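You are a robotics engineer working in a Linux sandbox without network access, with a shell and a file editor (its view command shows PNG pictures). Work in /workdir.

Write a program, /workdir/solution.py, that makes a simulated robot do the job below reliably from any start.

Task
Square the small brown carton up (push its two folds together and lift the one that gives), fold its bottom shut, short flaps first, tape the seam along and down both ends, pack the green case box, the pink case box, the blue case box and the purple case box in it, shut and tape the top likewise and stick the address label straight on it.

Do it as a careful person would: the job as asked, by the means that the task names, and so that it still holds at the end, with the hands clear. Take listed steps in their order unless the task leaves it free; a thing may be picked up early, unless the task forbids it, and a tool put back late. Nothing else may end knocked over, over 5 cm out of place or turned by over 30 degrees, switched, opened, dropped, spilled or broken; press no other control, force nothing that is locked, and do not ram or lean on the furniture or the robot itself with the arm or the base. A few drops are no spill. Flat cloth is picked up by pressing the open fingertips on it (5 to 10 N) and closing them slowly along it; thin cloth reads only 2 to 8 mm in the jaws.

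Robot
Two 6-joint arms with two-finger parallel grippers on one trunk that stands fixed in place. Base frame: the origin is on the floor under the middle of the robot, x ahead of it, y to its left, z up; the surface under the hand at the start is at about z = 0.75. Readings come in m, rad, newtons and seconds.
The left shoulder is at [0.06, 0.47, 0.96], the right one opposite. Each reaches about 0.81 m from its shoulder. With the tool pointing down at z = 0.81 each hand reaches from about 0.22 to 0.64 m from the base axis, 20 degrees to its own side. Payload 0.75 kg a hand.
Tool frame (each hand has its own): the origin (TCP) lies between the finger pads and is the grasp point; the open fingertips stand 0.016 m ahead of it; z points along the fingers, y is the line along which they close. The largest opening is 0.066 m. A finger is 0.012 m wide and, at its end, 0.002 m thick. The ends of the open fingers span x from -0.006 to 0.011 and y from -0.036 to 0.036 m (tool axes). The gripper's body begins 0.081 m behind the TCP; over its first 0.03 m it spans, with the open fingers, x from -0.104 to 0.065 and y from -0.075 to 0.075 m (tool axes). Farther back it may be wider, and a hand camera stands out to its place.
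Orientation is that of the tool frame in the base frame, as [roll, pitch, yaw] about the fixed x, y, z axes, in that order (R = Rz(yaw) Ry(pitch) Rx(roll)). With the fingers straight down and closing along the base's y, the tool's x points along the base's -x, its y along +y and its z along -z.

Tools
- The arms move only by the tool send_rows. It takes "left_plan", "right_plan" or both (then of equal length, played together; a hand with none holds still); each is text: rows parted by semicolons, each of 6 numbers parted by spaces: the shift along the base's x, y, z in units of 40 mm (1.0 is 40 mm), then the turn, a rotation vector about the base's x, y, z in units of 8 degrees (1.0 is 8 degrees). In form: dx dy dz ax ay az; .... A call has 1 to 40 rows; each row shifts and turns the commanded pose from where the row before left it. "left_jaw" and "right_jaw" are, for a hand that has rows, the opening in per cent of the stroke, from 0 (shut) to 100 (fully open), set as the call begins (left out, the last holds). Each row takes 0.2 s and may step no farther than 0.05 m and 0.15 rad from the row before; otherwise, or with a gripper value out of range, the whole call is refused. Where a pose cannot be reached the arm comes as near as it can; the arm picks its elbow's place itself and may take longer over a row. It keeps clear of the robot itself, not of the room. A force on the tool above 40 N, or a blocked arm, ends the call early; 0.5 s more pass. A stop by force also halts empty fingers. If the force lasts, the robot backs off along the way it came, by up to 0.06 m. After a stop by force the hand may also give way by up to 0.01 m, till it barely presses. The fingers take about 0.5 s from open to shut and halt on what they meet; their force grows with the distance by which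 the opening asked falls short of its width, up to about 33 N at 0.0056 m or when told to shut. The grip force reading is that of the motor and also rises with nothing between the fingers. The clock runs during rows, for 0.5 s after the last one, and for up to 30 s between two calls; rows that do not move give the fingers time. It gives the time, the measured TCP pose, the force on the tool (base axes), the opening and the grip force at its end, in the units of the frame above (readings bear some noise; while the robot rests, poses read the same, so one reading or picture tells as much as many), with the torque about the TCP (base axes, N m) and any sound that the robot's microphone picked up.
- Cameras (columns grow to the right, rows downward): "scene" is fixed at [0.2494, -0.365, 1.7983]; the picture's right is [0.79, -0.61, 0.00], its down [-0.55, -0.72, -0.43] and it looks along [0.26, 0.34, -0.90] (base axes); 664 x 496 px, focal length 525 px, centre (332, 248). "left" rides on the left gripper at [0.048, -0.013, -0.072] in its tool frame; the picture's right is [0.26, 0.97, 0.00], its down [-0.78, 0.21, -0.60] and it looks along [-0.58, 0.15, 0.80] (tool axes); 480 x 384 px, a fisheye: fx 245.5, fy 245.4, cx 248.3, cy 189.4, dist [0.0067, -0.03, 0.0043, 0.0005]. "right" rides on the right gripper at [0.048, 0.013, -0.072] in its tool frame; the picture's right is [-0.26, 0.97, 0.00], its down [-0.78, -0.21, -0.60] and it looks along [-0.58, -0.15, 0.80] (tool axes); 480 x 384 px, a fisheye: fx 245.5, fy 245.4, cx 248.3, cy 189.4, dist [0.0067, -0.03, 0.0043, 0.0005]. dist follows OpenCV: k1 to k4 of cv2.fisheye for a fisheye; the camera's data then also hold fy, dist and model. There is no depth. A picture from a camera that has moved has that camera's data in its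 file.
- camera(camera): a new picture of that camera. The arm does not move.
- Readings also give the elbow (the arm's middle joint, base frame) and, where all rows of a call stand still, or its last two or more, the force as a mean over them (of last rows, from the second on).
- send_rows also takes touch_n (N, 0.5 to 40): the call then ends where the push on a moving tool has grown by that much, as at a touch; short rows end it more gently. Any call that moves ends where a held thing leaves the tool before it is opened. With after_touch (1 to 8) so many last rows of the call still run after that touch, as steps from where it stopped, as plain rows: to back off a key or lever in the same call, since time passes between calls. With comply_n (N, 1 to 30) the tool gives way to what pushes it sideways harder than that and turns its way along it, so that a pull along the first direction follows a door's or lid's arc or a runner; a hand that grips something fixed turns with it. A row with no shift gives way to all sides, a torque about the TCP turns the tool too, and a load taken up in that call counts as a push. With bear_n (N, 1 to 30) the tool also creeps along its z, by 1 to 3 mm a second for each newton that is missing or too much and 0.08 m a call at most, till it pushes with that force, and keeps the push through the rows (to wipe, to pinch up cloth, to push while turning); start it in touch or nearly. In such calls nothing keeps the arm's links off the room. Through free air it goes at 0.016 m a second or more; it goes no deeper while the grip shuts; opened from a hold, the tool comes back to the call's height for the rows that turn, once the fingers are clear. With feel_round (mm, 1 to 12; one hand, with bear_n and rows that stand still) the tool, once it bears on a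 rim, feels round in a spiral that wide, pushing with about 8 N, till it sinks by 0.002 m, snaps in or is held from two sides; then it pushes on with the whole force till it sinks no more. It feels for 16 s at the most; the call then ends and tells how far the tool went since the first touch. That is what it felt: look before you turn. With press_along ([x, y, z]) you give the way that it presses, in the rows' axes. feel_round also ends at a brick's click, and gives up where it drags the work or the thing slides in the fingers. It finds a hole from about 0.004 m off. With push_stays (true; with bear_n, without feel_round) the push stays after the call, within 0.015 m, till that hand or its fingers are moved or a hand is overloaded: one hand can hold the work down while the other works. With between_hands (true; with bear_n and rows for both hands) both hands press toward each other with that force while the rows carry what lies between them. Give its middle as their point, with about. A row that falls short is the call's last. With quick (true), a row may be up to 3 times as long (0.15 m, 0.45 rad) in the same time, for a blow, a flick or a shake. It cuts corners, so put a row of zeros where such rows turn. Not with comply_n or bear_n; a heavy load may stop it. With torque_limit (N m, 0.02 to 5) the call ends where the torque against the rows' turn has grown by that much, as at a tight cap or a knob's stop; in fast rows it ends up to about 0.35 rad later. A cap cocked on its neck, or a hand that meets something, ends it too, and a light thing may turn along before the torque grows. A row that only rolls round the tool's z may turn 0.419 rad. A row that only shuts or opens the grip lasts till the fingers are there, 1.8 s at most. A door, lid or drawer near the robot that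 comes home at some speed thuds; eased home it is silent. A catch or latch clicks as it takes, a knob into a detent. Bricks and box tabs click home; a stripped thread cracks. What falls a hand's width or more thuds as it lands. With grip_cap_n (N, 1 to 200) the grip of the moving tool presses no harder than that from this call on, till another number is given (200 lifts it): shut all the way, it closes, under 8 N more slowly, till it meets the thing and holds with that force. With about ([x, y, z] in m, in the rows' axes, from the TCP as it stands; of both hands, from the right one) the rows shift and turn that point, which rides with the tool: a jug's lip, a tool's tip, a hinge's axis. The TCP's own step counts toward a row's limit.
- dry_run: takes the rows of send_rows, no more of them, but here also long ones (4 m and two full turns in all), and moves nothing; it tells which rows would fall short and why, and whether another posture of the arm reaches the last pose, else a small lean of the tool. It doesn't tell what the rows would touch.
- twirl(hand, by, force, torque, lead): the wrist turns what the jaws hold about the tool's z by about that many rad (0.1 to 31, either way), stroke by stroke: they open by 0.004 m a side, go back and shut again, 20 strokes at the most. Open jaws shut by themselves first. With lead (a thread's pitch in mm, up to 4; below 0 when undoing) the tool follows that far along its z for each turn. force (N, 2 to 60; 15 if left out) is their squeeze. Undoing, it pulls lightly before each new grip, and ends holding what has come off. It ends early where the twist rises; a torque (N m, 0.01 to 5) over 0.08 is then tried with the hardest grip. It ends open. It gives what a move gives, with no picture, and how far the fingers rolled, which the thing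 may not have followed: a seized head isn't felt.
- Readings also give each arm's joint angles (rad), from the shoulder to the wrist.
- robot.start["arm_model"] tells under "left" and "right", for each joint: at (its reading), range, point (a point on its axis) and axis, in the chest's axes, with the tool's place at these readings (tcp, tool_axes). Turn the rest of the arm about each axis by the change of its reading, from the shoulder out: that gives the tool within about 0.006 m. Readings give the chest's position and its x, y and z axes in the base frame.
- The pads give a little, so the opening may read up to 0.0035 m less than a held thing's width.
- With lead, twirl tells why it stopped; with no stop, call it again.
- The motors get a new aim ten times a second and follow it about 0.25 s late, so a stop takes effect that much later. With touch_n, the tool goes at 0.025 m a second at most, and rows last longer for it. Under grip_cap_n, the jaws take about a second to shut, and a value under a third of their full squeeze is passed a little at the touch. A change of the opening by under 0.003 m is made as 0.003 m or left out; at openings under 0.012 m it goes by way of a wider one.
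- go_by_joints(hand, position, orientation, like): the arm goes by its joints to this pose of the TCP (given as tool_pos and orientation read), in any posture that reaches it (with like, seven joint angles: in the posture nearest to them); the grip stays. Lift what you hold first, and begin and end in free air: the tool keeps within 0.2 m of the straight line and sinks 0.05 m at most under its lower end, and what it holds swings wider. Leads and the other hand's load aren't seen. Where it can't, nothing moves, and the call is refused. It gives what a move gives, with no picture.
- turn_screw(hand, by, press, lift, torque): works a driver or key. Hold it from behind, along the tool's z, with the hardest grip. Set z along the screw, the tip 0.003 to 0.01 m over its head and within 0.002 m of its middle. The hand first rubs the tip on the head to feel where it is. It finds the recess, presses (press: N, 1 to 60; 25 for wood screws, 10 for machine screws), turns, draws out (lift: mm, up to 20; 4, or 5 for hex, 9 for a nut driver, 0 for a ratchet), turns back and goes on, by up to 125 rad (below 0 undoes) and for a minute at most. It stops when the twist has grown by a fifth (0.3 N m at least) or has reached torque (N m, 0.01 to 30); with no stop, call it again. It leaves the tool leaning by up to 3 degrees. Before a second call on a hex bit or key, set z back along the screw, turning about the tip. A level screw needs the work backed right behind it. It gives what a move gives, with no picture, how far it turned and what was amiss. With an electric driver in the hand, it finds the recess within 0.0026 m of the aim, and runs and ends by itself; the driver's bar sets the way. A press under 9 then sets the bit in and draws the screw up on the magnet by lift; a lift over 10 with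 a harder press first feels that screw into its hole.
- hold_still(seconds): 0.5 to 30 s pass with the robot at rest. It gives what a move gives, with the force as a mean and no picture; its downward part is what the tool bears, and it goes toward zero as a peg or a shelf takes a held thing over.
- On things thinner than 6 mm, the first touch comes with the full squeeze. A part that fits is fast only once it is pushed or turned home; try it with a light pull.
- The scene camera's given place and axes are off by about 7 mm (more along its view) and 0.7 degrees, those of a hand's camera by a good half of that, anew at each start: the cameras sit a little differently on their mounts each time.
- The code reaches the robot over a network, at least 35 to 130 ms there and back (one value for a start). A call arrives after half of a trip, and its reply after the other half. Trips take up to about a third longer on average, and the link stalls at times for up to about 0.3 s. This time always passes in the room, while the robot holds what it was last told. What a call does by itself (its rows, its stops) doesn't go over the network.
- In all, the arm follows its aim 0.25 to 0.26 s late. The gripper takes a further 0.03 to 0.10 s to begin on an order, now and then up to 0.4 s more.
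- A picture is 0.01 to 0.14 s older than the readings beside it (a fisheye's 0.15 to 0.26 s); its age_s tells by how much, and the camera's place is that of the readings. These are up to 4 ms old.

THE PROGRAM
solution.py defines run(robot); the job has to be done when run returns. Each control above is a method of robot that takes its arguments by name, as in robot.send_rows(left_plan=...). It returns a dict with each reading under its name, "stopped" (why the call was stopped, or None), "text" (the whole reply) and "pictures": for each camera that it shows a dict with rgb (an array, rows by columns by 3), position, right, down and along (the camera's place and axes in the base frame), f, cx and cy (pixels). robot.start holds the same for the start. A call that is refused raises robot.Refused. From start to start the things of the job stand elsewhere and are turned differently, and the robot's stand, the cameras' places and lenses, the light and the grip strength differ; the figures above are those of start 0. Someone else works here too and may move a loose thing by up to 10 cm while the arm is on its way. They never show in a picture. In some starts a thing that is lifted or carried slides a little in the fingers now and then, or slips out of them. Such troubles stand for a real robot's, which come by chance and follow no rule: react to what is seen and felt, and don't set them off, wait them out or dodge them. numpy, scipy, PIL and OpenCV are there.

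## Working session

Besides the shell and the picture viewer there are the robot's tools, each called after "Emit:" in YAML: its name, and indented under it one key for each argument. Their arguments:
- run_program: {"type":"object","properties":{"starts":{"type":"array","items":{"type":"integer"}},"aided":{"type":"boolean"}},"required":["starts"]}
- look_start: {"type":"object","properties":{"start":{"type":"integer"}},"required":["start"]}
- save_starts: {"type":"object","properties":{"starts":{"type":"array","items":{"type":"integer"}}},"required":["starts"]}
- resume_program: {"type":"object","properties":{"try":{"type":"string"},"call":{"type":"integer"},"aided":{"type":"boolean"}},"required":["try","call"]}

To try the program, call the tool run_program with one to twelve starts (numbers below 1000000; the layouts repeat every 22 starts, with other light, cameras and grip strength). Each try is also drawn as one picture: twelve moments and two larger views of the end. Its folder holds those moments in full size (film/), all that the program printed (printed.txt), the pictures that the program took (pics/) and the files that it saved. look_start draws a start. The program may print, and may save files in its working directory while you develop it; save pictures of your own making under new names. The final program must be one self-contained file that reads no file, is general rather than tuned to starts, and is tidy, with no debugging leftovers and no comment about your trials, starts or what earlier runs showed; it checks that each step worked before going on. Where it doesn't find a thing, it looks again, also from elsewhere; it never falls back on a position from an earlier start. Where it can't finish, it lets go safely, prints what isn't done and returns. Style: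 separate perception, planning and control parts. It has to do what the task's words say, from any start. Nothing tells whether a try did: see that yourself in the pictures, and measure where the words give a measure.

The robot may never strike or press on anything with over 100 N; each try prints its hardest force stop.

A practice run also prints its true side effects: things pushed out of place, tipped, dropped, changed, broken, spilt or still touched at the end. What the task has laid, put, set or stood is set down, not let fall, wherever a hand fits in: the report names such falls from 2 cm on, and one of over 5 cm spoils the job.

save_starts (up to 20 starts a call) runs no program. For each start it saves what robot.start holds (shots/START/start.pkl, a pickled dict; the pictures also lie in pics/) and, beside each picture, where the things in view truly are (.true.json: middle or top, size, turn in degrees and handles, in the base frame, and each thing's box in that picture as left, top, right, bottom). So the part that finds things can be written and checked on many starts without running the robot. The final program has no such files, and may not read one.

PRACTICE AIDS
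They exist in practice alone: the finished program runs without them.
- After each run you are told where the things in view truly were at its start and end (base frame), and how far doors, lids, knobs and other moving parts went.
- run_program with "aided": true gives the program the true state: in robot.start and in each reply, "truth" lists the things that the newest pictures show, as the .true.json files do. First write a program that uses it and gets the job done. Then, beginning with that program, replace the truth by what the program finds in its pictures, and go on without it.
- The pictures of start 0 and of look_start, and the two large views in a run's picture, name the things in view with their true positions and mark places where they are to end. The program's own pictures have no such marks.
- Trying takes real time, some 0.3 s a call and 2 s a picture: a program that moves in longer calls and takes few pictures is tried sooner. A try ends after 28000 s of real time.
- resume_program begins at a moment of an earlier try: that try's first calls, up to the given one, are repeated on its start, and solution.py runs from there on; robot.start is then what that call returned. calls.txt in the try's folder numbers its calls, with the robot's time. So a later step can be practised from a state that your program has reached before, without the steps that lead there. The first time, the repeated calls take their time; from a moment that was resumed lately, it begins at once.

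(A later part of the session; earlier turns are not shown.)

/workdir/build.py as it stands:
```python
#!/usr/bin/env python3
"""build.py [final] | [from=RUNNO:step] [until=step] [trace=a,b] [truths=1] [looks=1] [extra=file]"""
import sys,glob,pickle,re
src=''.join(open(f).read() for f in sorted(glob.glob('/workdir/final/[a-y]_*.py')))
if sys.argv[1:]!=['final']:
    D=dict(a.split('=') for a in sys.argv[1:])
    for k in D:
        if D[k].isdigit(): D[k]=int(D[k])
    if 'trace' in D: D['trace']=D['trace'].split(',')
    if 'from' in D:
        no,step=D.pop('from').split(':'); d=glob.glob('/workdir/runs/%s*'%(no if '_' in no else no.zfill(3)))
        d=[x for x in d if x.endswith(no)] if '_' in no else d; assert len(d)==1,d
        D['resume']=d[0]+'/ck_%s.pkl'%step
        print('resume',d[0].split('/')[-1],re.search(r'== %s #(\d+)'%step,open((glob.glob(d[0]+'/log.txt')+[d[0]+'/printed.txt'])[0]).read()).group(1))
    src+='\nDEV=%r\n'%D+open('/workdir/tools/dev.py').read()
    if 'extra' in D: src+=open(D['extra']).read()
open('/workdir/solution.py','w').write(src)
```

```bash
cd /workdir; python3 tools/wrap.py; awk 'length>120' final/*.py; timeout 560 python3 tools/mock2.py 0-21 2>&1 | tail -12 | cut -c1-250; ./build.py final; cp solution.py /tmp/final_141.py; ./build.py troubles=14
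```

```text
120 120 120 126 85 85 84 92 135 130 128  1 (37s)  pack:1927 l reach 14.1; take:2699 l feeder -1.8; take:2703 l feeder -19.8
17 (34s)  pick:1797 r reach 13.7
```

```bash
cd /workdir && ls && head -c 600 solution.py && wc -l solution.py && ls runs | tail -5
```

```text
__pycache__
build.py
exp
final
mk.sh
pics
runs
shots
solution.py
src
start0
tools
view
"""Squares up a flat carton, tapes its bottom, packs four boxes, tapes its top and labels it.

Parts: geometry and the arm's model; perception (edge models fitted to pictures);
planning (hand poses and free ways); control (moves, presses); the steps of the job.
Lengths are in metres, angles in degrees unless they are joint angles or rotation vectors.
"""
import collections
import contextlib
import copy
import functools
import heapq
import itertools
import math
import re

import cv2
import numpy as np
from scipy.linalg import block_diag
from scipy.spatial.distance import cdist
from scipy.spatia3084 solution.py
136_start98
137_start98
138_start98
139_start98
140_start107
```

Emit:
run_program:
  starts: [110,111,112,113,114,115,116,117,118,119,120,121]

```text
start 110: the program ran to its end; ended at 1534 s after 828 calls; force stops 0; side effects: none; picture: runs/141_start110/film.png
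truly, at the start (base frame, m): small brown carton middle [0.498, -0.056, 0.752], turned -92.0 degrees; green case box middle [0.535, 0.256, 0.769], turned -120.0 degrees; small brown carton inside top [0.453, -0.054, 0.838], turned -92.0 degrees; pink case box middle [0.374, 0.186, 0.769], turned 5.0 degrees; blue case box middle [0.501, 0.141, 0.769], turned 14.0 degrees; purple case box middle [0.69, -0.155, 0.769], turned 26.0 degrees; address label middle [0.655, 0.1, 0.825], turned -76.0 degrees; small brown carton back bottom flap middle [0.397, -0.222, 0.762], turned to 0.0 degrees (shut 90.0, open 0.0); small brown carton front bottom flap middle [0.404, -0.052, 0.752], turned to 0.0 degrees (shut 90.0, open 0.0); small brown carton left bottom flap middle [0.41, -0.017, 0.759], turned to 0.0 degrees (shut 90.0, open 0.0); small brown carton left wall middle [0.5, -0.021, 0.759], turned to 2.0 degrees (shut 90.0, open 0.0); label feeder middle [0.68, 0.106, 0.787], turned -76.0 degrees; small brown carton back wall middle [0.491, -0.225, 0.762], turned to 178.0 degrees (shut 90.0, open 0.0); small brown carton left top flap middle [0.589, -0.024, 0.759], turned to 0.0 degrees (shut 90.0, open 0.0); small brown carton front top flap middle [0.592, -0.06, 0.752], turned to 0.0 degrees (shut 90.0, open 0.0); small brown carton back top flap middle [0.585, -0.229, 0.762], turned to 0.0 degrees (shut 90.0, open 0.0)
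truly, at the end (base frame, m): small brown carton middle [0.48, -0.084, 0.802], turned -36.0 degrees; address label middle [0.408, -0.186, 0.855], turned -125.0 degrees
truly, parts that move: small brown carton back bottom flap turns from 90 (shut) to 0 (open) degrees: 0 at the start, -0.5 to 90.3 on the way, 90 at the end; small brown carton front bottom flap turns from 90 (shut) to 0 (open) degrees: 0 at the start, 0 to 90.3 on the way, 90 at the end; small brown carton left bottom flap turns from 90 (shut) to 0 (open) degrees: 0 at the start, 0 to 135.9 on the way, 89.7 at the end; small brown carton left wall turns from 90 (shut) to 0 (open) degrees: 2 at the start, 2 to 135 on the way, 87.8 at the end; small brown carton back wall turns from 90 (shut) to 0 (open) degrees: 178 at the start, 45 to 178 on the way, 92.2 at the end; small brown carton left top flap turns from 90 (shut) to 0 (open) degrees: 0 at the start, 0 to 127.6 on the way, 90 at the end; small brown carton front top flap turns from 90 (shut) to 0 (open) degrees: 0 at the start, -0.6 to 90.3 on the way, 90.2 at the end; small brown carton back top flap turns from 90 (shut) to 0 (open) degrees: 0 at the start, 0 to 90.3 on the way, 90.3 at the end
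END #828 t1534 skew 0.5

start 111: the program ran to its end; ended at 1598 s after 818 calls; force stops 0; side effects: none; picture: runs/141_start111/film.png
truly, at the start (base frame, m): small brown carton middle [0.48, -0.085, 0.752], turned -90.0 degrees; green case box middle [0.346, 0.102, 0.769], turned -41.0 degrees; small brown carton inside top [0.435, -0.085, 0.838], turned -90.0 degrees; pink case box middle [0.376, 0.24, 0.769], turned 170.0 degrees; blue case box middle [0.487, 0.139, 0.769], turned 90.0 degrees; purple case box middle [0.692, -0.273, 0.769], turned -83.0 degrees; address label middle [0.625, 0.16, 0.825], turned -90.0 degrees; small brown carton front bottom flap middle [0.386, -0.085, 0.752], turned to 0.0 degrees (shut 90.0, open 0.0); small brown carton left bottom flap middle [0.39, -0.05, 0.759], turned to 0.0 degrees (shut 90.0, open 0.0); small brown carton back bottom flap middle [0.386, -0.255, 0.762], turned to 0.0 degrees (shut 90.0, open 0.0); small brown carton left wall middle [0.48, -0.05, 0.759], turned to 2.0 degrees (shut 90.0, open 0.0); small brown carton back wall middle [0.48, -0.255, 0.762], turned to 178.0 degrees (shut 90.0, open 0.0); label feeder middle [0.651, 0.16, 0.787], turned -90.0 degrees; small brown carton left top flap middle [0.57, -0.05, 0.759], turned to 0.0 degrees (shut 90.0, open 0.0); small brown carton front top flap middle [0.574, -0.085, 0.752], turned to 0.0 degrees (shut 90.0, open 0.0); small brown carton back top flap middle [0.574, -0.255, 0.762], turned to 0.0 degrees (shut 90.0, open 0.0)
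truly, at the end (base frame, m): small brown carton middle [0.48, -0.08, 0.802], turned -35.0 degrees; address label middle [0.405, -0.187, 0.855], turned -125.0 degrees
truly, parts that move: small brown carton front bottom flap turns from 90 (shut) to 0 (open) degrees: 0 at the start, 0 to 90.3 on the way, 90 at the end; small brown carton left bottom flap turns from 90 (shut) to 0 (open) degrees: 0 at the start, 0 to 137.3 on the way, 89.7 at the end; small brown carton back bottom flap turns from 90 (shut) to 0 (open) degrees: 0 at the start, -5.3 to 90.3 on the way, 90 at the end; small brown carton left wall turns from 90 (shut) to 0 (open) degrees: 2 at the start, 2 to 135 on the way, 88 at the end; small brown carton back wall turns from 90 (shut) to 0 (open) degrees: 178 at the start, 45 to 178 on the way, 92 at the end; small brown carton left top flap turns from 90 (shut) to 0 (open) degrees: 0 at the start, 0 to 126 on the way, 90 at the end; small brown carton front top flap turns from 90 (shut) to 0 (open) degrees: 0 at the start, -0.2 to 90.3 on the way, 90.2 at the end; small brown carton back top flap turns from 90 (shut) to 0 (open) degrees: 0 at the start, -0.2 to 90.3 on the way, 90.3 at the end
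END #818 t1597 skew 0.0

start 112: the program ran to its end; ended at 1750 s after 922 calls; force stops 0; side effects: none; picture: runs/141_start112/film.png
truly, at the start (base frame, m): green case box middle [0.392, 0.154, 0.769], turned 98.0 degrees; small brown carton inside top [0.427, -0.042, 0.838], turned -107.0 degrees; pink case box middle [0.309, 0.292, 0.769], turned 46.0 degrees; blue case box middle [0.506, 0.171, 0.769], turned 63.0 degrees; purple case box middle [0.628, -0.281, 0.769], turned 67.0 degrees; address label middle [0.65, 0.155, 0.825], turned -60.0 degrees; small brown carton back bottom flap middle [0.331, -0.191, 0.762], turned to 0.0 degrees (shut 90.0, open 0.0); small brown carton back wall middle [0.421, -0.218, 0.762], turned to 178.0 degrees (shut 90.0, open 0.0); small brown carton front bottom flap middle [0.38, -0.028, 0.752], turned to 0.0 degrees (shut 90.0, open 0.0); small brown carton left bottom flap middle [0.394, 0.004, 0.759], turned to 0.0 degrees (shut 90.0, open 0.0); small brown carton left wall middle [0.48, -0.022, 0.759], turned to 2.0 degrees (shut 90.0, open 0.0); small brown carton back top flap middle [0.511, -0.245, 0.762], turned to 0.0 degrees (shut 90.0, open 0.0); small brown carton front top flap middle [0.56, -0.082, 0.752], turned to 0.0 degrees (shut 90.0, open 0.0); small brown carton left top flap middle [0.566, -0.048, 0.759], turned to 0.0 degrees (shut 90.0, open 0.0); red tape gun middle [0.449, -0.453, 0.779], turned 5.0 degrees; label feeder middle [0.673, 0.168, 0.787], turned -60.0 degrees
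truly, at the end (base frame, m): small brown carton middle [0.483, -0.084, 0.802], turned -35.0 degrees; address label middle [0.408, -0.19, 0.855], turned -125.0 degrees; red tape gun middle [0.432, -0.458, 0.779], turned 8.0 degrees
truly, parts that move: small brown carton back bottom flap turns from 90 (shut) to 0 (open) degrees: 0 at the start, -2.8 to 90.3 on the way, 90 at the end; small brown carton back wall turns from 90 (shut) to 0 (open) degrees: 178 at the start, 45 to 178 on the way, 92.2 at the end; small brown carton front bottom flap turns from 90 (shut) to 0 (open) degrees: 0 at the start, 0 to 90.3 on the way, 90 at the end; small brown carton left bottom flap turns from 90 (shut) to 0 (open) degrees: 0 at the start, 0 to 137.4 on the way, 89.7 at the end; small brown carton left wall turns from 90 (shut) to 0 (open) degrees: 2 at the start, 2 to 135 on the way, 87.8 at the end; small brown carton back top flap turns from 90 (shut) to 0 (open) degrees: 0 at the start, 0 to 90.3 on the way, 90.3 at the end; small brown carton front top flap turns from 90 (shut) to 0 (open) degrees: 0 at the start, -0.5 to 90.3 on the way, 90.2 at the end; small brown carton left top flap turns from 90 (shut) to 0 (open) degrees: 0 at the start, 0 to 123.1 on the way, 90 at the end
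END #922 t1749 skew 0.1

start 113: the program ran to its end; ended at 1545 s after 842 calls; force stops 0; side effects: none; picture: runs/141_start113/film.png
truly, at the start (base frame, m): small brown carton middle [0.437, -0.069, 0.752], turned -93.0 degrees; green case box middle [0.385, 0.203, 0.769], turned 4.0 degrees; small brown carton inside top [0.392, -0.066, 0.838], turned -93.0 degrees; pink case box middle [0.504, 0.169, 0.769], turned -90.0 degrees; blue case box middle [0.62, 0.096, 0.769], turned 49.0 degrees; purple case box middle [0.657, -0.25, 0.769], turned 134.0 degrees; address label middle [0.652, 0.243, 0.825], turned -73.0 degrees; small brown carton front bottom flap middle [0.343, -0.064, 0.752], turned to 0.0 degrees (shut 90.0, open 0.0); small brown carton left bottom flap middle [0.349, -0.029, 0.759], turned to 0.0 degrees (shut 90.0, open 0.0); small brown carton back bottom flap middle [0.334, -0.234, 0.762], turned to 0.0 degrees (shut 90.0, open 0.0); small brown carton left wall middle [0.439, -0.034, 0.759], turned to 2.0 degrees (shut 90.0, open 0.0); small brown carton back wall middle [0.428, -0.238, 0.762], turned to 178.0 degrees (shut 90.0, open 0.0); small brown carton left top flap middle [0.529, -0.038, 0.759], turned to 0.0 degrees (shut 90.0, open 0.0); small brown carton front top flap middle [0.531, -0.074, 0.752], turned to 0.0 degrees (shut 90.0, open 0.0); small brown carton back top flap middle [0.522, -0.243, 0.762], turned to 0.0 degrees (shut 90.0, open 0.0)
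truly, at the end (base frame, m): small brown carton middle [0.481, -0.092, 0.802], turned -37.0 degrees; address label middle [0.402, -0.194, 0.855], turned -126.0 degrees
truly, parts that move: small brown carton front bottom flap turns from 90 (shut) to 0 (open) degrees: 0 at the start, 0 to 90.3 on the way, 90 at the end; small brown carton left bottom flap turns from 90 (shut) to 0 (open) degrees: 0 at the start, 0 to 136.9 on the way, 89.7 at the end; small brown carton back bottom flap turns from 90 (shut) to 0 (open) degrees: 0 at the start, 0 to 90.3 on the way, 90.2 at the end; small brown carton left wall turns from 90 (shut) to 0 (open) degrees: 2 at the start, 2 to 135 on the way, 87.8 at the end; small brown carton back wall turns from 90 (shut) to 0 (open) degrees: 178 at the start, 45 to 178 on the way, 92.2 at the end; small brown carton left top flap turns from 90 (shut) to 0 (open) degrees: 0 at the start, 0 to 124.9 on the way, 90 at the end; small brown carton front top flap turns from 90 (shut) to 0 (open) degrees: 0 at the start, -0.2 to 90.3 on the way, 90.2 at the end; small brown carton back top flap turns from 90 (shut) to 0 (open) degrees: 0 at the start, 0 to 90.3 on the way, 90.2 at the end
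END #842 t1544 skew 0.8

start 114: the program ran to its end; ended at 1582 s after 804 calls; force stops 0; side effects: none; picture: runs/141_start114/film.png
truly, at the start (base frame, m): small brown carton middle [0.423, -0.273, 0.752], turned -83.0 degrees; green case box middle [0.354, -0.101, 0.769], turned -177.0 degrees; small brown carton inside top [0.379, -0.279, 0.838], turned -83.0 degrees; pink case box middle [0.322, 0.063, 0.769], turned -89.0 degrees; blue case box middle [0.494, 0.013, 0.769], turned -60.0 degrees; purple case box middle [0.634, -0.129, 0.769], turned -96.0 degrees; address label middle [0.611, 0.042, 0.825], turned -78.0 degrees; small brown carton left bottom flap middle [0.33, -0.25, 0.759], turned to 0.0 degrees (shut 90.0, open 0.0); small brown carton front bottom flap middle [0.33, -0.285, 0.752], turned to 0.0 degrees (shut 90.0, open 0.0); small brown carton left wall middle [0.419, -0.239, 0.759], turned to 2.0 degrees (shut 90.0, open 0.0); small brown carton back bottom flap middle [0.352, -0.454, 0.762], turned to 0.0 degrees (shut 90.0, open 0.0); small brown carton back wall middle [0.445, -0.442, 0.762], turned to 178.0 degrees (shut 90.0, open 0.0); small brown carton left top flap middle [0.508, -0.227, 0.759], turned to 0.0 degrees (shut 90.0, open 0.0); small brown carton front top flap middle [0.516, -0.262, 0.752], turned to 0.0 degrees (shut 90.0, open 0.0); small brown carton back top flap middle [0.538, -0.43, 0.762], turned to 0.0 degrees (shut 90.0, open 0.0); label feeder middle [0.636, 0.047, 0.787], turned -78.0 degrees
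truly, at the end (base frame, m): small brown carton middle [0.483, -0.082, 0.802], turned -35.0 degrees; address label middle [0.413, -0.189, 0.855], turned -125.0 degrees; red tape gun middle [0.446, -0.654, 0.779], turned 5.0 degrees
truly, parts that move: small brown carton left bottom flap turns from 90 (shut) to 0 (open) degrees: 0 at the start, 0 to 135.5 on the way, 89.7 at the end; small brown carton front bottom flap turns from 90 (shut) to 0 (open) degrees: 0 at the start, 0 to 90.3 on the way, 90 at the end; small brown carton left wall turns from 90 (shut) to 0 (open) degrees: 2 at the start, 2 to 135 on the way, 87.8 at the end; small brown carton back bottom flap turns from 90 (shut) to 0 (open) degrees: 0 at the start, -1.7 to 90.3 on the way, 90 at the end; small brown carton back wall turns from 90 (shut) to 0 (open) degrees: 178 at the start, 45 to 178 on the way, 92.2 at the end; small brown carton left top flap turns from 90 (shut) to 0 (open) degrees: 0 at the start, 0 to 127 on the way, 90 at the end; small brown carton front top flap turns from 90 (shut) to 0 (open) degrees: 0 at the start, -0.3 to 90.3 on the way, 90.2 at the end; small brown carton back top flap turns from 90 (shut) to 0 (open) degrees: 0 at the start, 0 to 90.3 on the way, 90.3 at the end
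END #804 t1581 skew 0.2

start 115: the program ran to its end; ended at 1486 s after 795 calls; force stops 0; side effects: none; picture: runs/141_start115/film.png
truly, at the start (base frame, m): small brown carton middle [0.417, -0.056, 0.752], turned -91.0 degrees; green case box middle [0.323, 0.17, 0.769], turned -17.0 degrees; small brown carton inside top [0.372, -0.055, 0.838], turned -91.0 degrees; pink case box middle [0.305, 0.282, 0.769], turned -92.0 degrees; blue case box middle [0.47, 0.2, 0.769], turned -138.0 degrees; purple case box middle [0.638, 0.11, 0.769], turned 177.0 degrees; address label middle [0.623, 0.223, 0.825], turned -84.0 degrees; small brown carton left bottom flap middle [0.328, -0.019, 0.759], turned to 0.0 degrees (shut 90.0, open 0.0); small brown carton front bottom flap middle [0.323, -0.054, 0.752], turned to 0.0 degrees (shut 90.0, open 0.0); small brown carton left wall middle [0.417, -0.021, 0.759], turned to 2.0 degrees (shut 90.0, open 0.0); small brown carton left top flap middle [0.507, -0.022, 0.759], turned to 0.0 degrees (shut 90.0, open 0.0); small brown carton back bottom flap middle [0.321, -0.224, 0.762], turned to 0.0 degrees (shut 90.0, open 0.0); small brown carton front top flap middle [0.511, -0.057, 0.752], turned to 0.0 degrees (shut 90.0, open 0.0); small brown carton back wall middle [0.414, -0.226, 0.762], turned to 178.0 degrees (shut 90.0, open 0.0); label feeder middle [0.649, 0.225, 0.787], turned -84.0 degrees; small brown carton back top flap middle [0.508, -0.227, 0.762], turned to 0.0 degrees (shut 90.0, open 0.0)
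truly, at the end (base frame, m): small brown carton middle [0.483, -0.09, 0.802], turned -35.0 degrees; address label middle [0.41, -0.198, 0.855], turned -125.0 degrees; red tape gun middle [0.44, -0.455, 0.779], turned 7.0 degrees
truly, parts that move: small brown carton left bottom flap turns from 90 (shut) to 0 (open) degrees: 0 at the start, 0 to 135.4 on the way, 89.7 at the end; small brown carton front bottom flap turns from 90 (shut) to 0 (open) degrees: 0 at the start, 0 to 90.3 on the way, 90 at the end; small brown carton left wall turns from 90 (shut) to 0 (open) degrees: 2 at the start, 2 to 135 on the way, 87.8 at the end; small brown carton left top flap turns from 90 (shut) to 0 (open) degrees: 0 at the start, 0 to 127.9 on the way, 90 at the end; small brown carton back bottom flap turns from 90 (shut) to 0 (open) degrees: 0 at the start, -3.1 to 90.3 on the way, 90 at the end; small brown carton front top flap turns from 90 (shut) to 0 (open) degrees: 0 at the start, -0.6 to 90.3 on the way, 90.2 at the end; small brown carton back wall turns from 90 (shut) to 0 (open) degrees: 178 at the start, 45 to 178 on the way, 92.2 at the end; small brown carton back top flap turns from 90 (shut) to 0 (open) degrees: 0 at the start, 0 to 90.3 on the way, 90.2 at the end
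END #795 t1486 skew -0.2

start 116: the program ran to its end; ended at 1638 s after 846 calls; force stops 0; side effects: none; picture: runs/141_start116/film.png
truly, at the start (base frame, m): green case box middle [0.347, 0.157, 0.769], turned 0.0 degrees; small brown carton inside top [0.435, -0.035, 0.838], turned -90.0 degrees; pink case box middle [0.393, 0.293, 0.769], turned 163.0 degrees; blue case box middle [0.502, 0.21, 0.769], turned -87.0 degrees; purple case box middle [0.699, -0.167, 0.769], turned 71.0 degrees; address label middle [0.625, 0.21, 0.825], turned -90.0 degrees; small brown carton front bottom flap middle [0.386, -0.035, 0.752], turned to 0.0 degrees (shut 90.0, open 0.0); small brown carton left bottom flap middle [0.39, 0.0, 0.759], turned to 0.0 degrees (shut 90.0, open 0.0); small brown carton back bottom flap middle [0.386, -0.205, 0.762], turned to 0.0 degrees (shut 90.0, open 0.0); small brown carton left wall middle [0.48, 0.0, 0.759], turned to 2.0 degrees (shut 90.0, open 0.0); small brown carton back wall middle [0.48, -0.205, 0.762], turned to 178.0 degrees (shut 90.0, open 0.0); label feeder middle [0.651, 0.21, 0.787], turned -90.0 degrees; small brown carton left top flap middle [0.57, 0.0, 0.759], turned to 0.0 degrees (shut 90.0, open 0.0); small brown carton front top flap middle [0.574, -0.035, 0.752], turned to 0.0 degrees (shut 90.0, open 0.0); small brown carton back top flap middle [0.574, -0.205, 0.762], turned to 0.0 degrees (shut 90.0, open 0.0)
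truly, at the end (base frame, m): small brown carton middle [0.491, -0.086, 0.802], turned -39.0 degrees; address label middle [0.408, -0.188, 0.855], turned -130.0 degrees
truly, parts that move: small brown carton front bottom flap turns from 90 (shut) to 0 (open) degrees: 0 at the start, 0 to 90.3 on the way, 90 at the end; small brown carton left bottom flap turns from 90 (shut) to 0 (open) degrees: 0 at the start, 0 to 137.5 on the way, 89.7 at the end; small brown carton back bottom flap turns from 90 (shut) to 0 (open) degrees: 0 at the start, -5.1 to 90.3 on the way, 90 at the end; small brown carton left wall turns from 90 (shut) to 0 (open) degrees: 2 at the start, 2 to 135 on the way, 87.8 at the end; small brown carton back wall turns from 90 (shut) to 0 (open) degrees: 178 at the start, 45 to 178 on the way, 92.2 at the end; small brown carton left top flap turns from 90 (shut) to 0 (open) degrees: 0 at the start, 0 to 123.1 on the way, 90 at the end; small brown carton front top flap turns from 90 (shut) to 0 (open) degrees: 0 at the start, -1.2 to 90.3 on the way, 90.2 at the end; small brown carton back top flap turns from 90 (shut) to 0 (open) degrees: 0 at the start, 0 to 90.3 on the way, 90.3 at the end
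END #846 t1638 skew -0.5

start 117: the program ran to its end; ended at 1527 s after 828 calls; force stops 0; side effects: none; picture: runs/141_start117/film.png
truly, at the start (base frame, m): small brown carton middle [0.464, 0.007, 0.752], turned -103.0 degrees; green case box middle [0.406, 0.201, 0.769], turned 83.0 degrees; small brown carton inside top [0.42, 0.017, 0.838], turned -103.0 degrees; pink case box middle [0.347, 0.336, 0.769], turned -52.0 degrees; blue case box middle [0.53, 0.302, 0.769], turned -90.0 degrees; purple case box middle [0.649, -0.229, 0.769], turned 103.0 degrees; address label middle [0.632, 0.248, 0.825], turned -113.0 degrees; small brown carton back bottom flap middle [0.335, -0.139, 0.762], turned to 0.0 degrees (shut 90.0, open 0.0); small brown carton back wall middle [0.427, -0.159, 0.762], turned to 178.0 degrees (shut 90.0, open 0.0); small brown carton front bottom flap middle [0.372, 0.027, 0.752], turned to 0.0 degrees (shut 90.0, open 0.0); small brown carton left bottom flap middle [0.384, 0.061, 0.759], turned to 0.0 degrees (shut 90.0, open 0.0); small brown carton left wall middle [0.472, 0.041, 0.759], turned to 2.0 degrees (shut 90.0, open 0.0); small brown carton back top flap middle [0.519, -0.179, 0.762], turned to 0.0 degrees (shut 90.0, open 0.0); small brown carton front top flap middle [0.556, -0.014, 0.752], turned to 0.0 degrees (shut 90.0, open 0.0); small brown carton left top flap middle [0.559, 0.022, 0.759], turned to 0.0 degrees (shut 90.0, open 0.0); label feeder middle [0.656, 0.237, 0.787], turned -113.0 degrees
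truly, at the end (base frame, m): small brown carton middle [0.484, -0.09, 0.802], turned -37.0 degrees; address label middle [0.41, -0.195, 0.855], turned -127.0 degrees
truly, parts that move: small brown carton back bottom flap turns from 90 (shut) to 0 (open) degrees: 0 at the start, 0 to 90.3 on the way, 90 at the end; small brown carton back wall turns from 90 (shut) to 0 (open) degrees: 178 at the start, 45 to 178 on the way, 92.2 at the end; small brown carton front bottom flap turns from 90 (shut) to 0 (open) degrees: 0 at the start, 0 to 90.3 on the way, 90 at the end; small brown carton left bottom flap turns from 90 (shut) to 0 (open) degrees: 0 at the start, 0 to 135.8 on the way, 89.7 at the end; small brown carton left wall turns from 90 (shut) to 0 (open) degrees: 2 at the start, 2 to 135 on the way, 87.8 at the end; small brown carton back top flap turns from 90 (shut) to 0 (open) degrees: 0 at the start, 0 to 90.3 on the way, 90.3 at the end; small brown carton front top flap turns from 90 (shut) to 0 (open) degrees: 0 at the start, -0.5 to 90.3 on the way, 90.2 at the end; small brown carton left top flap turns from 90 (shut) to 0 (open) degrees: 0 at the start, 0 to 125.4 on the way, 90 at the end
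END #828 t1526 skew -0.2

start 118: the program ran to its end; ended at 1561 s after 834 calls; force stops 0; side effects: none; picture: runs/141_start118/film.png
truly, at the start (base frame, m): small brown carton middle [0.48, -0.021, 0.752], turned -106.0 degrees; green case box middle [0.451, 0.189, 0.769], turned -3.0 degrees; small brown carton inside top [0.437, -0.008, 0.838], turned -106.0 degrees; pink case box middle [0.299, 0.241, 0.769], turned -93.0 degrees; blue case box middle [0.458, 0.324, 0.769], turned 115.0 degrees; purple case box middle [0.654, -0.245, 0.769], turned -114.0 degrees; address label middle [0.601, 0.209, 0.825], turned -69.0 degrees; small brown carton back bottom flap middle [0.341, -0.157, 0.762], turned to 0.0 degrees (shut 90.0, open 0.0); small brown carton front bottom flap middle [0.39, 0.006, 0.752], turned to 0.0 degrees (shut 90.0, open 0.0); small brown carton left bottom flap middle [0.403, 0.038, 0.759], turned to 0.0 degrees (shut 90.0, open 0.0); small brown carton back wall middle [0.431, -0.184, 0.762], turned to 178.0 degrees (shut 90.0, open 0.0); label feeder middle [0.625, 0.218, 0.787], turned -69.0 degrees; small brown carton left wall middle [0.49, 0.013, 0.759], turned to 2.0 degrees (shut 90.0, open 0.0); small brown carton back top flap middle [0.521, -0.21, 0.762], turned to 0.0 degrees (shut 90.0, open 0.0); small brown carton front top flap middle [0.57, -0.047, 0.752], turned to 0.0 degrees (shut 90.0, open 0.0); small brown carton left top flap middle [0.576, -0.013, 0.759], turned to 0.0 degrees (shut 90.0, open 0.0)
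truly, at the end (base frame, m): small brown carton middle [0.48, -0.085, 0.802], turned -36.0 degrees; address label middle [0.403, -0.193, 0.855], turned -126.0 degrees; red tape gun middle [0.44, -0.451, 0.779], turned 7.0 degrees
truly, parts that move: small brown carton back bottom flap turns from 90 (shut) to 0 (open) degrees: 0 at the start, -4.4 to 90.3 on the way, 90 at the end; small brown carton front bottom flap turns from 90 (shut) to 0 (open) degrees: 0 at the start, 0 to 90.3 on the way, 90 at the end; small brown carton left bottom flap turns from 90 (shut) to 0 (open) degrees: 0 at the start, 0 to 137.5 on the way, 89.7 at the end; small brown carton back wall turns from 90 (shut) to 0 (open) degrees: 178 at the start, 45 to 178 on the way, 92.2 at the end; small brown carton left wall turns from 90 (shut) to 0 (open) degrees: 2 at the start, 2 to 135 on the way, 87.8 at the end; small brown carton back top flap turns from 90 (shut) to 0 (open) degrees: 0 at the start, -0.1 to 90.3 on the way, 90.3 at the end; small brown carton front top flap turns from 90 (shut) to 0 (open) degrees: 0 at the start, -0.2 to 90.3 on the way, 90.2 at the end; small brown carton left top flap turns from 90 (shut) to 0 (open) degrees: 0 at the start, 0 to 125.5 on the way, 90 at the end
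END #834 t1560 skew 0.1

start 119: the program ran to its end; ended at 1514 s after 832 calls; force stops 0; side effects: none; picture: runs/141_start119/film.png
truly, at the start (base frame, m): green case box middle [0.452, 0.158, 0.769], turned 160.0 degrees; small brown carton inside top [0.38, -0.051, 0.838], turned -92.0 degrees; pink case box middle [0.32, 0.205, 0.769], turned -113.0 degrees; blue case box middle [0.462, 0.27, 0.769], turned -177.0 degrees; purple case box middle [0.609, -0.24, 0.769], turned -79.0 degrees; address label middle [0.644, 0.19, 0.825], turned -59.0 degrees; small brown carton left bottom flap middle [0.336, -0.014, 0.759], turned to 0.0 degrees (shut 90.0, open 0.0); small brown carton front bottom flap middle [0.33, -0.049, 0.752], turned to 0.0 degrees (shut 90.0, open 0.0); small brown carton back bottom flap middle [0.324, -0.218, 0.762], turned to 0.0 degrees (shut 90.0, open 0.0); small brown carton left wall middle [0.425, -0.017, 0.759], turned to 2.0 degrees (shut 90.0, open 0.0); small brown carton back wall middle [0.417, -0.222, 0.762], turned to 178.0 degrees (shut 90.0, open 0.0); small brown carton left top flap middle [0.515, -0.021, 0.759], turned to 0.0 degrees (shut 90.0, open 0.0); small brown carton front top flap middle [0.518, -0.056, 0.752], turned to 0.0 degrees (shut 90.0, open 0.0); small brown carton back top flap middle [0.511, -0.226, 0.762], turned to 0.0 degrees (shut 90.0, open 0.0); label feeder middle [0.666, 0.203, 0.787], turned -59.0 degrees
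truly, at the end (base frame, m): small brown carton middle [0.49, -0.081, 0.802], turned -37.0 degrees; address label middle [0.413, -0.184, 0.855], turned -126.0 degrees; red tape gun middle [0.441, -0.448, 0.779], turned 8.0 degrees
truly, parts that move: small brown carton left bottom flap turns from 90 (shut) to 0 (open) degrees: 0 at the start, 0 to 136.3 on the way, 89.7 at the end; small brown carton front bottom flap turns from 90 (shut) to 0 (open) degrees: 0 at the start, 0 to 90.3 on the way, 90 at the end; small brown carton back bottom flap turns from 90 (shut) to 0 (open) degrees: 0 at the start, -4.1 to 90.3 on the way, 90 at the end; small brown carton left wall turns from 90 (shut) to 0 (open) degrees: 2 at the start, 2 to 135 on the way, 87.8 at the end; small brown carton back wall turns from 90 (shut) to 0 (open) degrees: 178 at the start, 45 to 178 on the way, 92.2 at the end; small brown carton left top flap turns from 90 (shut) to 0 (open) degrees: 0 at the start, 0 to 125.7 on the way, 90 at the end; small brown carton front top flap turns from 90 (shut) to 0 (open) degrees: 0 at the start, -0.3 to 90.3 on the way, 90.2 at the end; small brown carton back top flap turns from 90 (shut) to 0 (open) degrees: 0 at the start, -0.3 to 90.3 on the way, 90.2 at the end
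END #832 t1513 skew 0.2

start 120: the program ran to its end; ended at 1832 s after 925 calls; force stops 0; side effects: none; picture: runs/141_start120/film.png
truly, at the start (base frame, m): small brown carton middle [0.494, -0.047, 0.752], turned -98.0 degrees; green case box middle [0.376, 0.189, 0.769], turned -57.0 degrees; small brown carton inside top [0.45, -0.041, 0.838], turned -98.0 degrees; pink case box middle [0.411, 0.342, 0.769], turned 22.0 degrees; blue case box middle [0.493, 0.157, 0.769], turned -77.0 degrees; purple case box middle [0.672, -0.129, 0.769], turned 75.0 degrees; address label middle [0.607, 0.192, 0.825], turned -71.0 degrees; label feeder middle [0.631, 0.201, 0.787], turned -71.0 degrees; small brown carton front bottom flap middle [0.401, -0.034, 0.752], turned to 0.0 degrees (shut 90.0, open 0.0); small brown carton back bottom flap middle [0.379, -0.203, 0.762], turned to 0.0 degrees (shut 90.0, open 0.0); small brown carton left bottom flap middle [0.409, 0.0, 0.759], turned to 0.0 degrees (shut 90.0, open 0.0); small brown carton left wall middle [0.499, -0.012, 0.759], turned to 2.0 degrees (shut 90.0, open 0.0); small brown carton back wall middle [0.472, -0.215, 0.762], turned to 178.0 degrees (shut 90.0, open 0.0); small brown carton left top flap middle [0.588, -0.023, 0.759], turned to 0.0 degrees (shut 90.0, open 0.0); small brown carton front top flap middle [0.587, -0.059, 0.752], turned to 0.0 degrees (shut 90.0, open 0.0)
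truly, at the end (base frame, m): small brown carton middle [0.485, -0.088, 0.802], turned -38.0 degrees; address label middle [0.408, -0.191, 0.855], turned -128.0 degrees
truly, parts that move: small brown carton front bottom flap turns from 90 (shut) to 0 (open) degrees: 0 at the start, 0 to 90.3 on the way, 90 at the end; small brown carton back bottom flap turns from 90 (shut) to 0 (open) degrees: 0 at the start, -2.5 to 90.3 on the way, 90 at the end; small brown carton left bottom flap turns from 90 (shut) to 0 (open) degrees: 0 at the start, 0 to 136.8 on the way, 89.7 at the end; small brown carton left wall turns from 90 (shut) to 0 (open) degrees: 2 at the start, 2 to 135 on the way, 87.8 at the end; small brown carton back wall turns from 90 (shut) to 0 (open) degrees: 178 at the start, 45 to 178 on the way, 92.2 at the end; small brown carton left top flap turns from 90 (shut) to 0 (open) degrees: 0 at the start, -0.6 to 122.9 on the way, 90 at the end; small brown carton front top flap turns from 90 (shut) to 0 (open) degrees: 0 at the start, -0.4 to 90.3 on the way, 90.2 at the end; small brown carton back top flap turns from 90 (shut) to 0 (open) degrees: 0 at the start, -0.2 to 90.3 on the way, 90.3 at the end
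Trouble at "square": the carton has not come out as it should
Trouble at "square": the carton has not come out as it should
END #925 t1831 skew 0.2

start 121: the program ran to its end; ended at 1196 s after 621 calls; force stops 3, the hardest at 61 N; side effects: order carton left bottom is still touched; order carton right bottom is still touched; picture: runs/141_start121/film.png
truly, at the start (base frame, m): small brown carton middle [0.437, -0.079, 0.752], turned -72.0 degrees; green case box middle [0.424, 0.128, 0.769], turned 76.0 degrees; small brown carton inside top [0.394, -0.092, 0.838], turned -72.0 degrees; pink case box middle [0.428, 0.249, 0.769], turned 7.0 degrees; blue case box middle [0.56, 0.272, 0.769], turned -70.0 degrees; purple case box middle [0.692, -0.267, 0.769], turned 123.0 degrees; address label middle [0.609, 0.129, 0.825], turned -113.0 degrees; small brown carton left bottom flap middle [0.341, -0.072, 0.759], turned to 0.0 degrees (shut 90.0, open 0.0); small brown carton front bottom flap middle [0.348, -0.107, 0.752], turned to 0.0 degrees (shut 90.0, open 0.0); small brown carton left wall middle [0.426, -0.045, 0.759], turned to 2.0 degrees (shut 90.0, open 0.0); small brown carton back bottom flap middle [0.399, -0.269, 0.762], turned to 0.0 degrees (shut 90.0, open 0.0); small brown carton left top flap middle [0.512, -0.018, 0.759], turned to 0.0 degrees (shut 90.0, open 0.0); small brown carton front top flap middle [0.526, -0.05, 0.752], turned to 0.0 degrees (shut 90.0, open 0.0); small brown carton back wall middle [0.488, -0.241, 0.762], turned to 178.0 degrees (shut 90.0, open 0.0); label feeder middle [0.633, 0.119, 0.787], turned -113.0 degrees; small brown carton back top flap middle [0.578, -0.212, 0.762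], turned to 0.0 degrees (shut 90.0, open 0.0)
truly, at the end (base frame, m): small brown carton middle [0.274, -0.182, 0.744], turned -89.0 degrees; green case box middle [0.541, 0.563, 0.769], turned -169.0 degrees; pink case box middle [0.47, 0.441, 0.769], turned -4.0 degrees; blue case box middle [0.401, 0.561, 0.769], turned 15.0 degrees; purple case box middle [0.331, 0.443, 0.769], turned -6.0 degrees; address label middle [0.609, 0.129, 0.825], turned -113.0 degrees; small brown carton right top flap middle [0.319, -0.304, 0.862], turned to -0.0 degrees (shut 90.0, open 0.0); small brown carton back top flap middle [0.285, -0.183, 0.942], turned to -0.4 degrees (shut 90.0, open 0.0); small brown carton right wall middle [0.238, -0.305, 0.823], turned to 89.3 degrees (shut 90.0, open 0.0); small brown carton back wall middle [0.2, -0.184, 0.901], turned to 90.7 degrees (shut 90.0, open 0.0); small brown carton right bottom flap middle [0.193, -0.263, 0.803], turned to 87.0 degrees (shut 90.0, open 0.0)
truly, parts that move: small brown carton left bottom flap turns from 90 (shut) to 0 (open) degrees: 0 at the start, 0 to 136.2 on the way, 87.6 at the end; small brown carton front bottom flap turns from 90 (shut) to 0 (open) degrees: 0 at the start, 0 to 90.3 on the way, 46.6 at the end; small brown carton left wall turns from 90 (shut) to 0 (open) degrees: 2 at the start, 2 to 135 on the way, 89.3 at the end; small brown carton back bottom flap turns from 90 (shut) to 0 (open) degrees: 0 at the start, -3.8 to 22.1 on the way, 5.8 at the end; small brown carton left top flap turns from 90 (shut) to 0 (open) degrees: 0 at the start, -3.3 to 1.3 on the way, 1.2 at the end; small brown carton front top flap turns from 90 (shut) to 0 (open) degrees: 0 at the start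, -0.1 to 8.9 on the way, 0.6 at the end; small brown carton back wall turns from 90 (shut) to 0 (open) degrees: 178 at the start, 45 to 178 on the way, 90.7 at the end; small brown carton back top flap turns from 90 (shut) to 0 (open) degrees: 0 at the start, -1.9 to 1.7 on the way, -0.4 at the end
Trouble at "bottom long": stopped in row 19 (right hand): the force on the tool passed its limit at 41 N (the readings are from after the stop); the commanded pose is now the measured one
Trouble at "slide to bottom tape": stopped in row 11 (right hand): the force on the tool passed its limit at 55 N (the readings are from after the stop); the commanded pose is now the measured one
Trouble at "stand": the right hand has no room for the next move
Trouble at "stand": the right hand has no room for the next move
Trouble at "stand": the right hand has no room for the next move
Trouble at "stand": the right hand has no room for the next move
Trouble at "stand": the right hand has no room for the next move
Trouble at "stand": the right hand has no room for the next move
Trouble at "stand": the right hand has no room for the next move
Trouble at "stand": the right hand has no room for the next move
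Trouble at "slide to bottom tape": not found: carton
Trouble at "slide to bottom tape": stopped in row 10 (right hand): the force on the tool passed its limit at 61 N (the readings are from after the stop); the commanded pose is now the measured one
Trouble at "slide to bottom tape": the right hand has no room for the next move
Trouble at "slide to bottom tape": not found: carton
FAILED slide to bottom fork #621 Trouble('not found: carton')
```

```bash
cd /workdir && python3 tools/fin.py 141 && tail -150 runs/141_start121/log.txt | cut -c1-220 | head -170
```

```text
110 inspections {0: 1, 1: 1}
111 inspections {0: 1, 1: 1}
112 inspections {0: 1, 1: 1}
113 inspections {0: 1, 1: 1}
114 inspections {0: 1, 1: 1}
115 inspections {0: 1, 1: 1}
116 inspections {0: 1, 1: 1}
117 inspections {0: 1, 1: 1}
118 inspections {0: 1, 1: 1}
119 inspections {0: 1, 1: 1}
120 inspections {0: 1, 1: 1}
121 inspections {0: 1}
   at #324 choose:1115 < approach:1421 < stand_up:2130
   #324 
    est [ 241 -168  839] yaw 1.0 roll 90 sh -0.6 up [90 88 90 86]
Trouble at "stand": the right hand has no room for the next move
== stand3 #325 t633
   recognised 1 1 [ 0.23 -0.17  0.    0.68  0.   -0.81 90.04 88.47 90.23 86.11]
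   #331 look left car! gun!
   #334 look right car! blu! gre! pur!
   #337 look scene car!
    est [ 270 -170  839] yaw 0.8 roll 90 sh -1.5 up [90 88 90 86]
== recover4 #338 t659
   at #338 choose:1115 < approach:1421 < stand_up:2130
   #338 
    est [ 270 -170  839] yaw 0.8 roll 90 sh -1.5 up [90 88 90 86]
Trouble at "stand": the right hand has no room for the next move
== stand4 #339 t659
   #345 look left car! gun!
   #348 look right gre! car! blu! fee! pin! pur!
   #351 look scene car!
    est [ 268 -171  839] yaw 0.4 roll 90 sh -1.2 up [90 88 90 86]
== recover5 #352 t685
   at #352 choose:1115 < approach:1421 < stand_up:2130
   #352 
    est [ 268 -171  839] yaw 0.4 roll 90 sh -1.2 up [90 88 90 86]
Trouble at "stand": the right hand has no room for the next move
== stand5 #353 t685
   #359 look left car! gun!
   #362 look right gre! car! blu! fee! pur! pin!
   #365 look scene car!
    est [ 269 -170  839] yaw 0.8 roll 90 sh -1.5 up [90 88 90 86]
== recover6 #366 t710
   at #366 choose:1115 < approach:1421 < stand_up:2130
   #366 
    est [ 269 -170  839] yaw 0.8 roll 90 sh -1.5 up [90 88 90 86]
Trouble at "stand": the right hand has no room for the next move
== stand6 #367 t710
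   #373 look left car! gun!
   #376 look right car! gre! blu! fee! pur! pin!
   #379 look scene car!
    est [ 268 -171  839] yaw 0.5 roll 90 sh -0.7 up [90 88 90 86]
== recover7 #380 t736
   at #380 choose:1115 < approach:1421 < stand_up:2130
   #380 
    est [ 268 -171  839] yaw 0.5 roll 90 sh -0.7 up [90 88 90 86]
Trouble at "stand": the right hand has no room for the next move
== stand7 #381 t736
   #387 look left car! gun!
   #390 look right gre! car! blu! fee! pur! pin!
   #393 look scene car!
    est [ 268 -170  839] yaw 0.4 roll 90 sh -1.2 up [90 88 90 86]
== recover8 #394 t761
   at #394 choose:1115 < approach:1421 < stand_up:2130
   #394 
    est [ 268 -170  839] yaw 0.4 roll 90 sh -1.2 up [90 88 90 86]
Trouble at "stand": the right hand has no room for the next move
== stand8 #395 t761
   #401 look left car! gun!
   #404 look right car! gre! blu! pin! pur!
    est [ 240 -170  839] yaw 0.3 roll 90 sh -0.3 up [90 88 90 86]
== recover9 #408 t787
   at #408 choose:1115 < approach:1421 < stand_up:2130
   #408 
    est [ 240 -170  839] yaw 0.3 roll 90 sh -0.3 up [90 88 90 86]
Trouble at "stand": the right hand has no room for the next move
== stand9 #409 t787
   recognised 1 1 [ 0.22 -0.17  0.   -3.78  0.    0.15 90.04 88.47 90.19 86.11]
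   #415 look left car! gun!
   #418 look right fee! gre! blu! car! pur!
   recognised 1 3 [ 0.21 -0.17  0.   -6.5   0.    1.21 91.63 87.88 90.13 87.25]
    est [ 201 -172  886] yaw -7.4 roll 0 sh 1.2 up [92 88 90 87]
== recover10 #422 t811
   #423 look scene car!
   #424 look scene car!
   #427 look left car!
   #433 look left car!
   #438 look scene car!
   #441 look right car!
   #447 look right gre! blu! car!
   #450 look right gun! gre! blu! car!
   #453 look right car!
   at #454 search:1534 < locate:1520 < examine:1547 < slide:2153
   #454 
    est [ 279 -169  886] yaw -19.6 roll 0 sh 1.1 up [92 88 90 87]
Trouble at "slide to bottom tape": not found: carton
== slide_to_bottom_tape2 #455 t866
   recognised 12 1 [ 0.21 -0.17  0.   -6.87  0.    2.55 90.   90.   89.99 89.77]
   #461 look left car! gun!
   #464 look right fee! gre! blu! car! pur!
    est [ 214 -173  886] yaw -6.6 roll 0 sh 1.6 up [92 89 90 89]
== recover11 #468 t894
   #469 look scene car!
   #473 look left car! gun!
   #476 look right gre! blu! car! pur!
  #486 STOP stopped in row 10 (right hand): the force on the tool passed its limit at 61 N (the readin
   at #486 _send:1319 < move:1347 < _carry:2180 < _slide:2226
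   #486  |L tip 312 -59 885 e(0 0 0) F(-8 9 2) g40.0 |R tip 163 -267 902 e(0 0 0) F(2 0 3) g40.0
    est [ 209 -173  886] yaw -9.3 roll 0 sh 4.1 up [92 89 90 89]
Trouble at "slide to bottom tape": stopped in row 10 (right hand): the force on the tool passed its limit at 61 N (the readings are from after the stop); the commanded pose is now the measured one
== slide_to_bottom_tape3 #487 t932
   #502 look left car! gun!
   #506 look right fee! gre! blu! car! pur!
    est [ 210 -184  886] yaw -9.6 roll 0 sh 5.1 up [91 84 89 92]
== recover12 #510 t983
   #511 look scene car!
   #515 look left car! gun!
   #518 look right car! gre! blu! fee! pur!
   at #521 choose:1115 < approach:1421 < _carry:2175 < _slide:2226
   #521  |L tip 329 -73 888 e(1 2 3) F(-8 10 2) g39.8 |R tip 125 -343 1074 e(0 1 -2) F(3 1 2) g65.8
    est [ 205 -185  886] yaw -11.6 roll 0 sh 7.5 up [91 84 89 92]
Trouble at "slide to bottom tape": the right hand has no room for the next move
== slide_to_bottom_tape4 #522 t1005
   #536 look left car! gun!
   #539 look right fee! gre! blu! car! pur!
   #542 look scene car!
    est [ 209 -188  886] yaw -12.0 roll 0 sh 8.1 up [91 81 87 96]
== recover13 #543 t1052
   #544 look scene car!
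   #545 look scene car!
   #548 look left car!
   #551 look left car!
   #554 look left car!
   #557 look left car!
   #560 look left car! gun!
   #567 look right gre! car!
   #572 look scene car!
   at #572 search:1534 < locate:1520 < examine:1547 < slide:2153
   #572 
    est [ 285 -322  886] yaw -11.5 roll 0 sh 7.4 up [91 81 87 96]
Trouble at "slide to bottom tape": not found: carton
== slide_to_bottom_tape5 #573 t1103
   #579 look left car! gun!
   #582 look right gre! blu! car! pin! pur!
   recognised 3 3 [ 0.23 -0.26  0.   -2.7   0.    7.45 77.98 -5.87 78.33 -4.63]
   #585 look scene car!
    est [ 226 -255  886] yaw -2.7 roll 0 sh 7.4 up [78 -6 78 -5]
== recover14 #586 t1130
   #587 look scene car!
   #588 look scene car!
   #591 look left car!
   #597 look left car!
   #600 look left car!
   #603 look left gun! car!
   #610 look right car!
   #613 look right gre! car!
   #616 look right gre! blu! car!
   #619 look right car!
   at #620 search:1534 < locate:1520 < examine:1547 < slide:2153
   #620 
    est [ 226 -255  886] yaw -2.7 roll 0 sh 7.4 up [78 -6 78 -5]
FAILED slide to bottom fork #621 Trouble('not found: carton')
```

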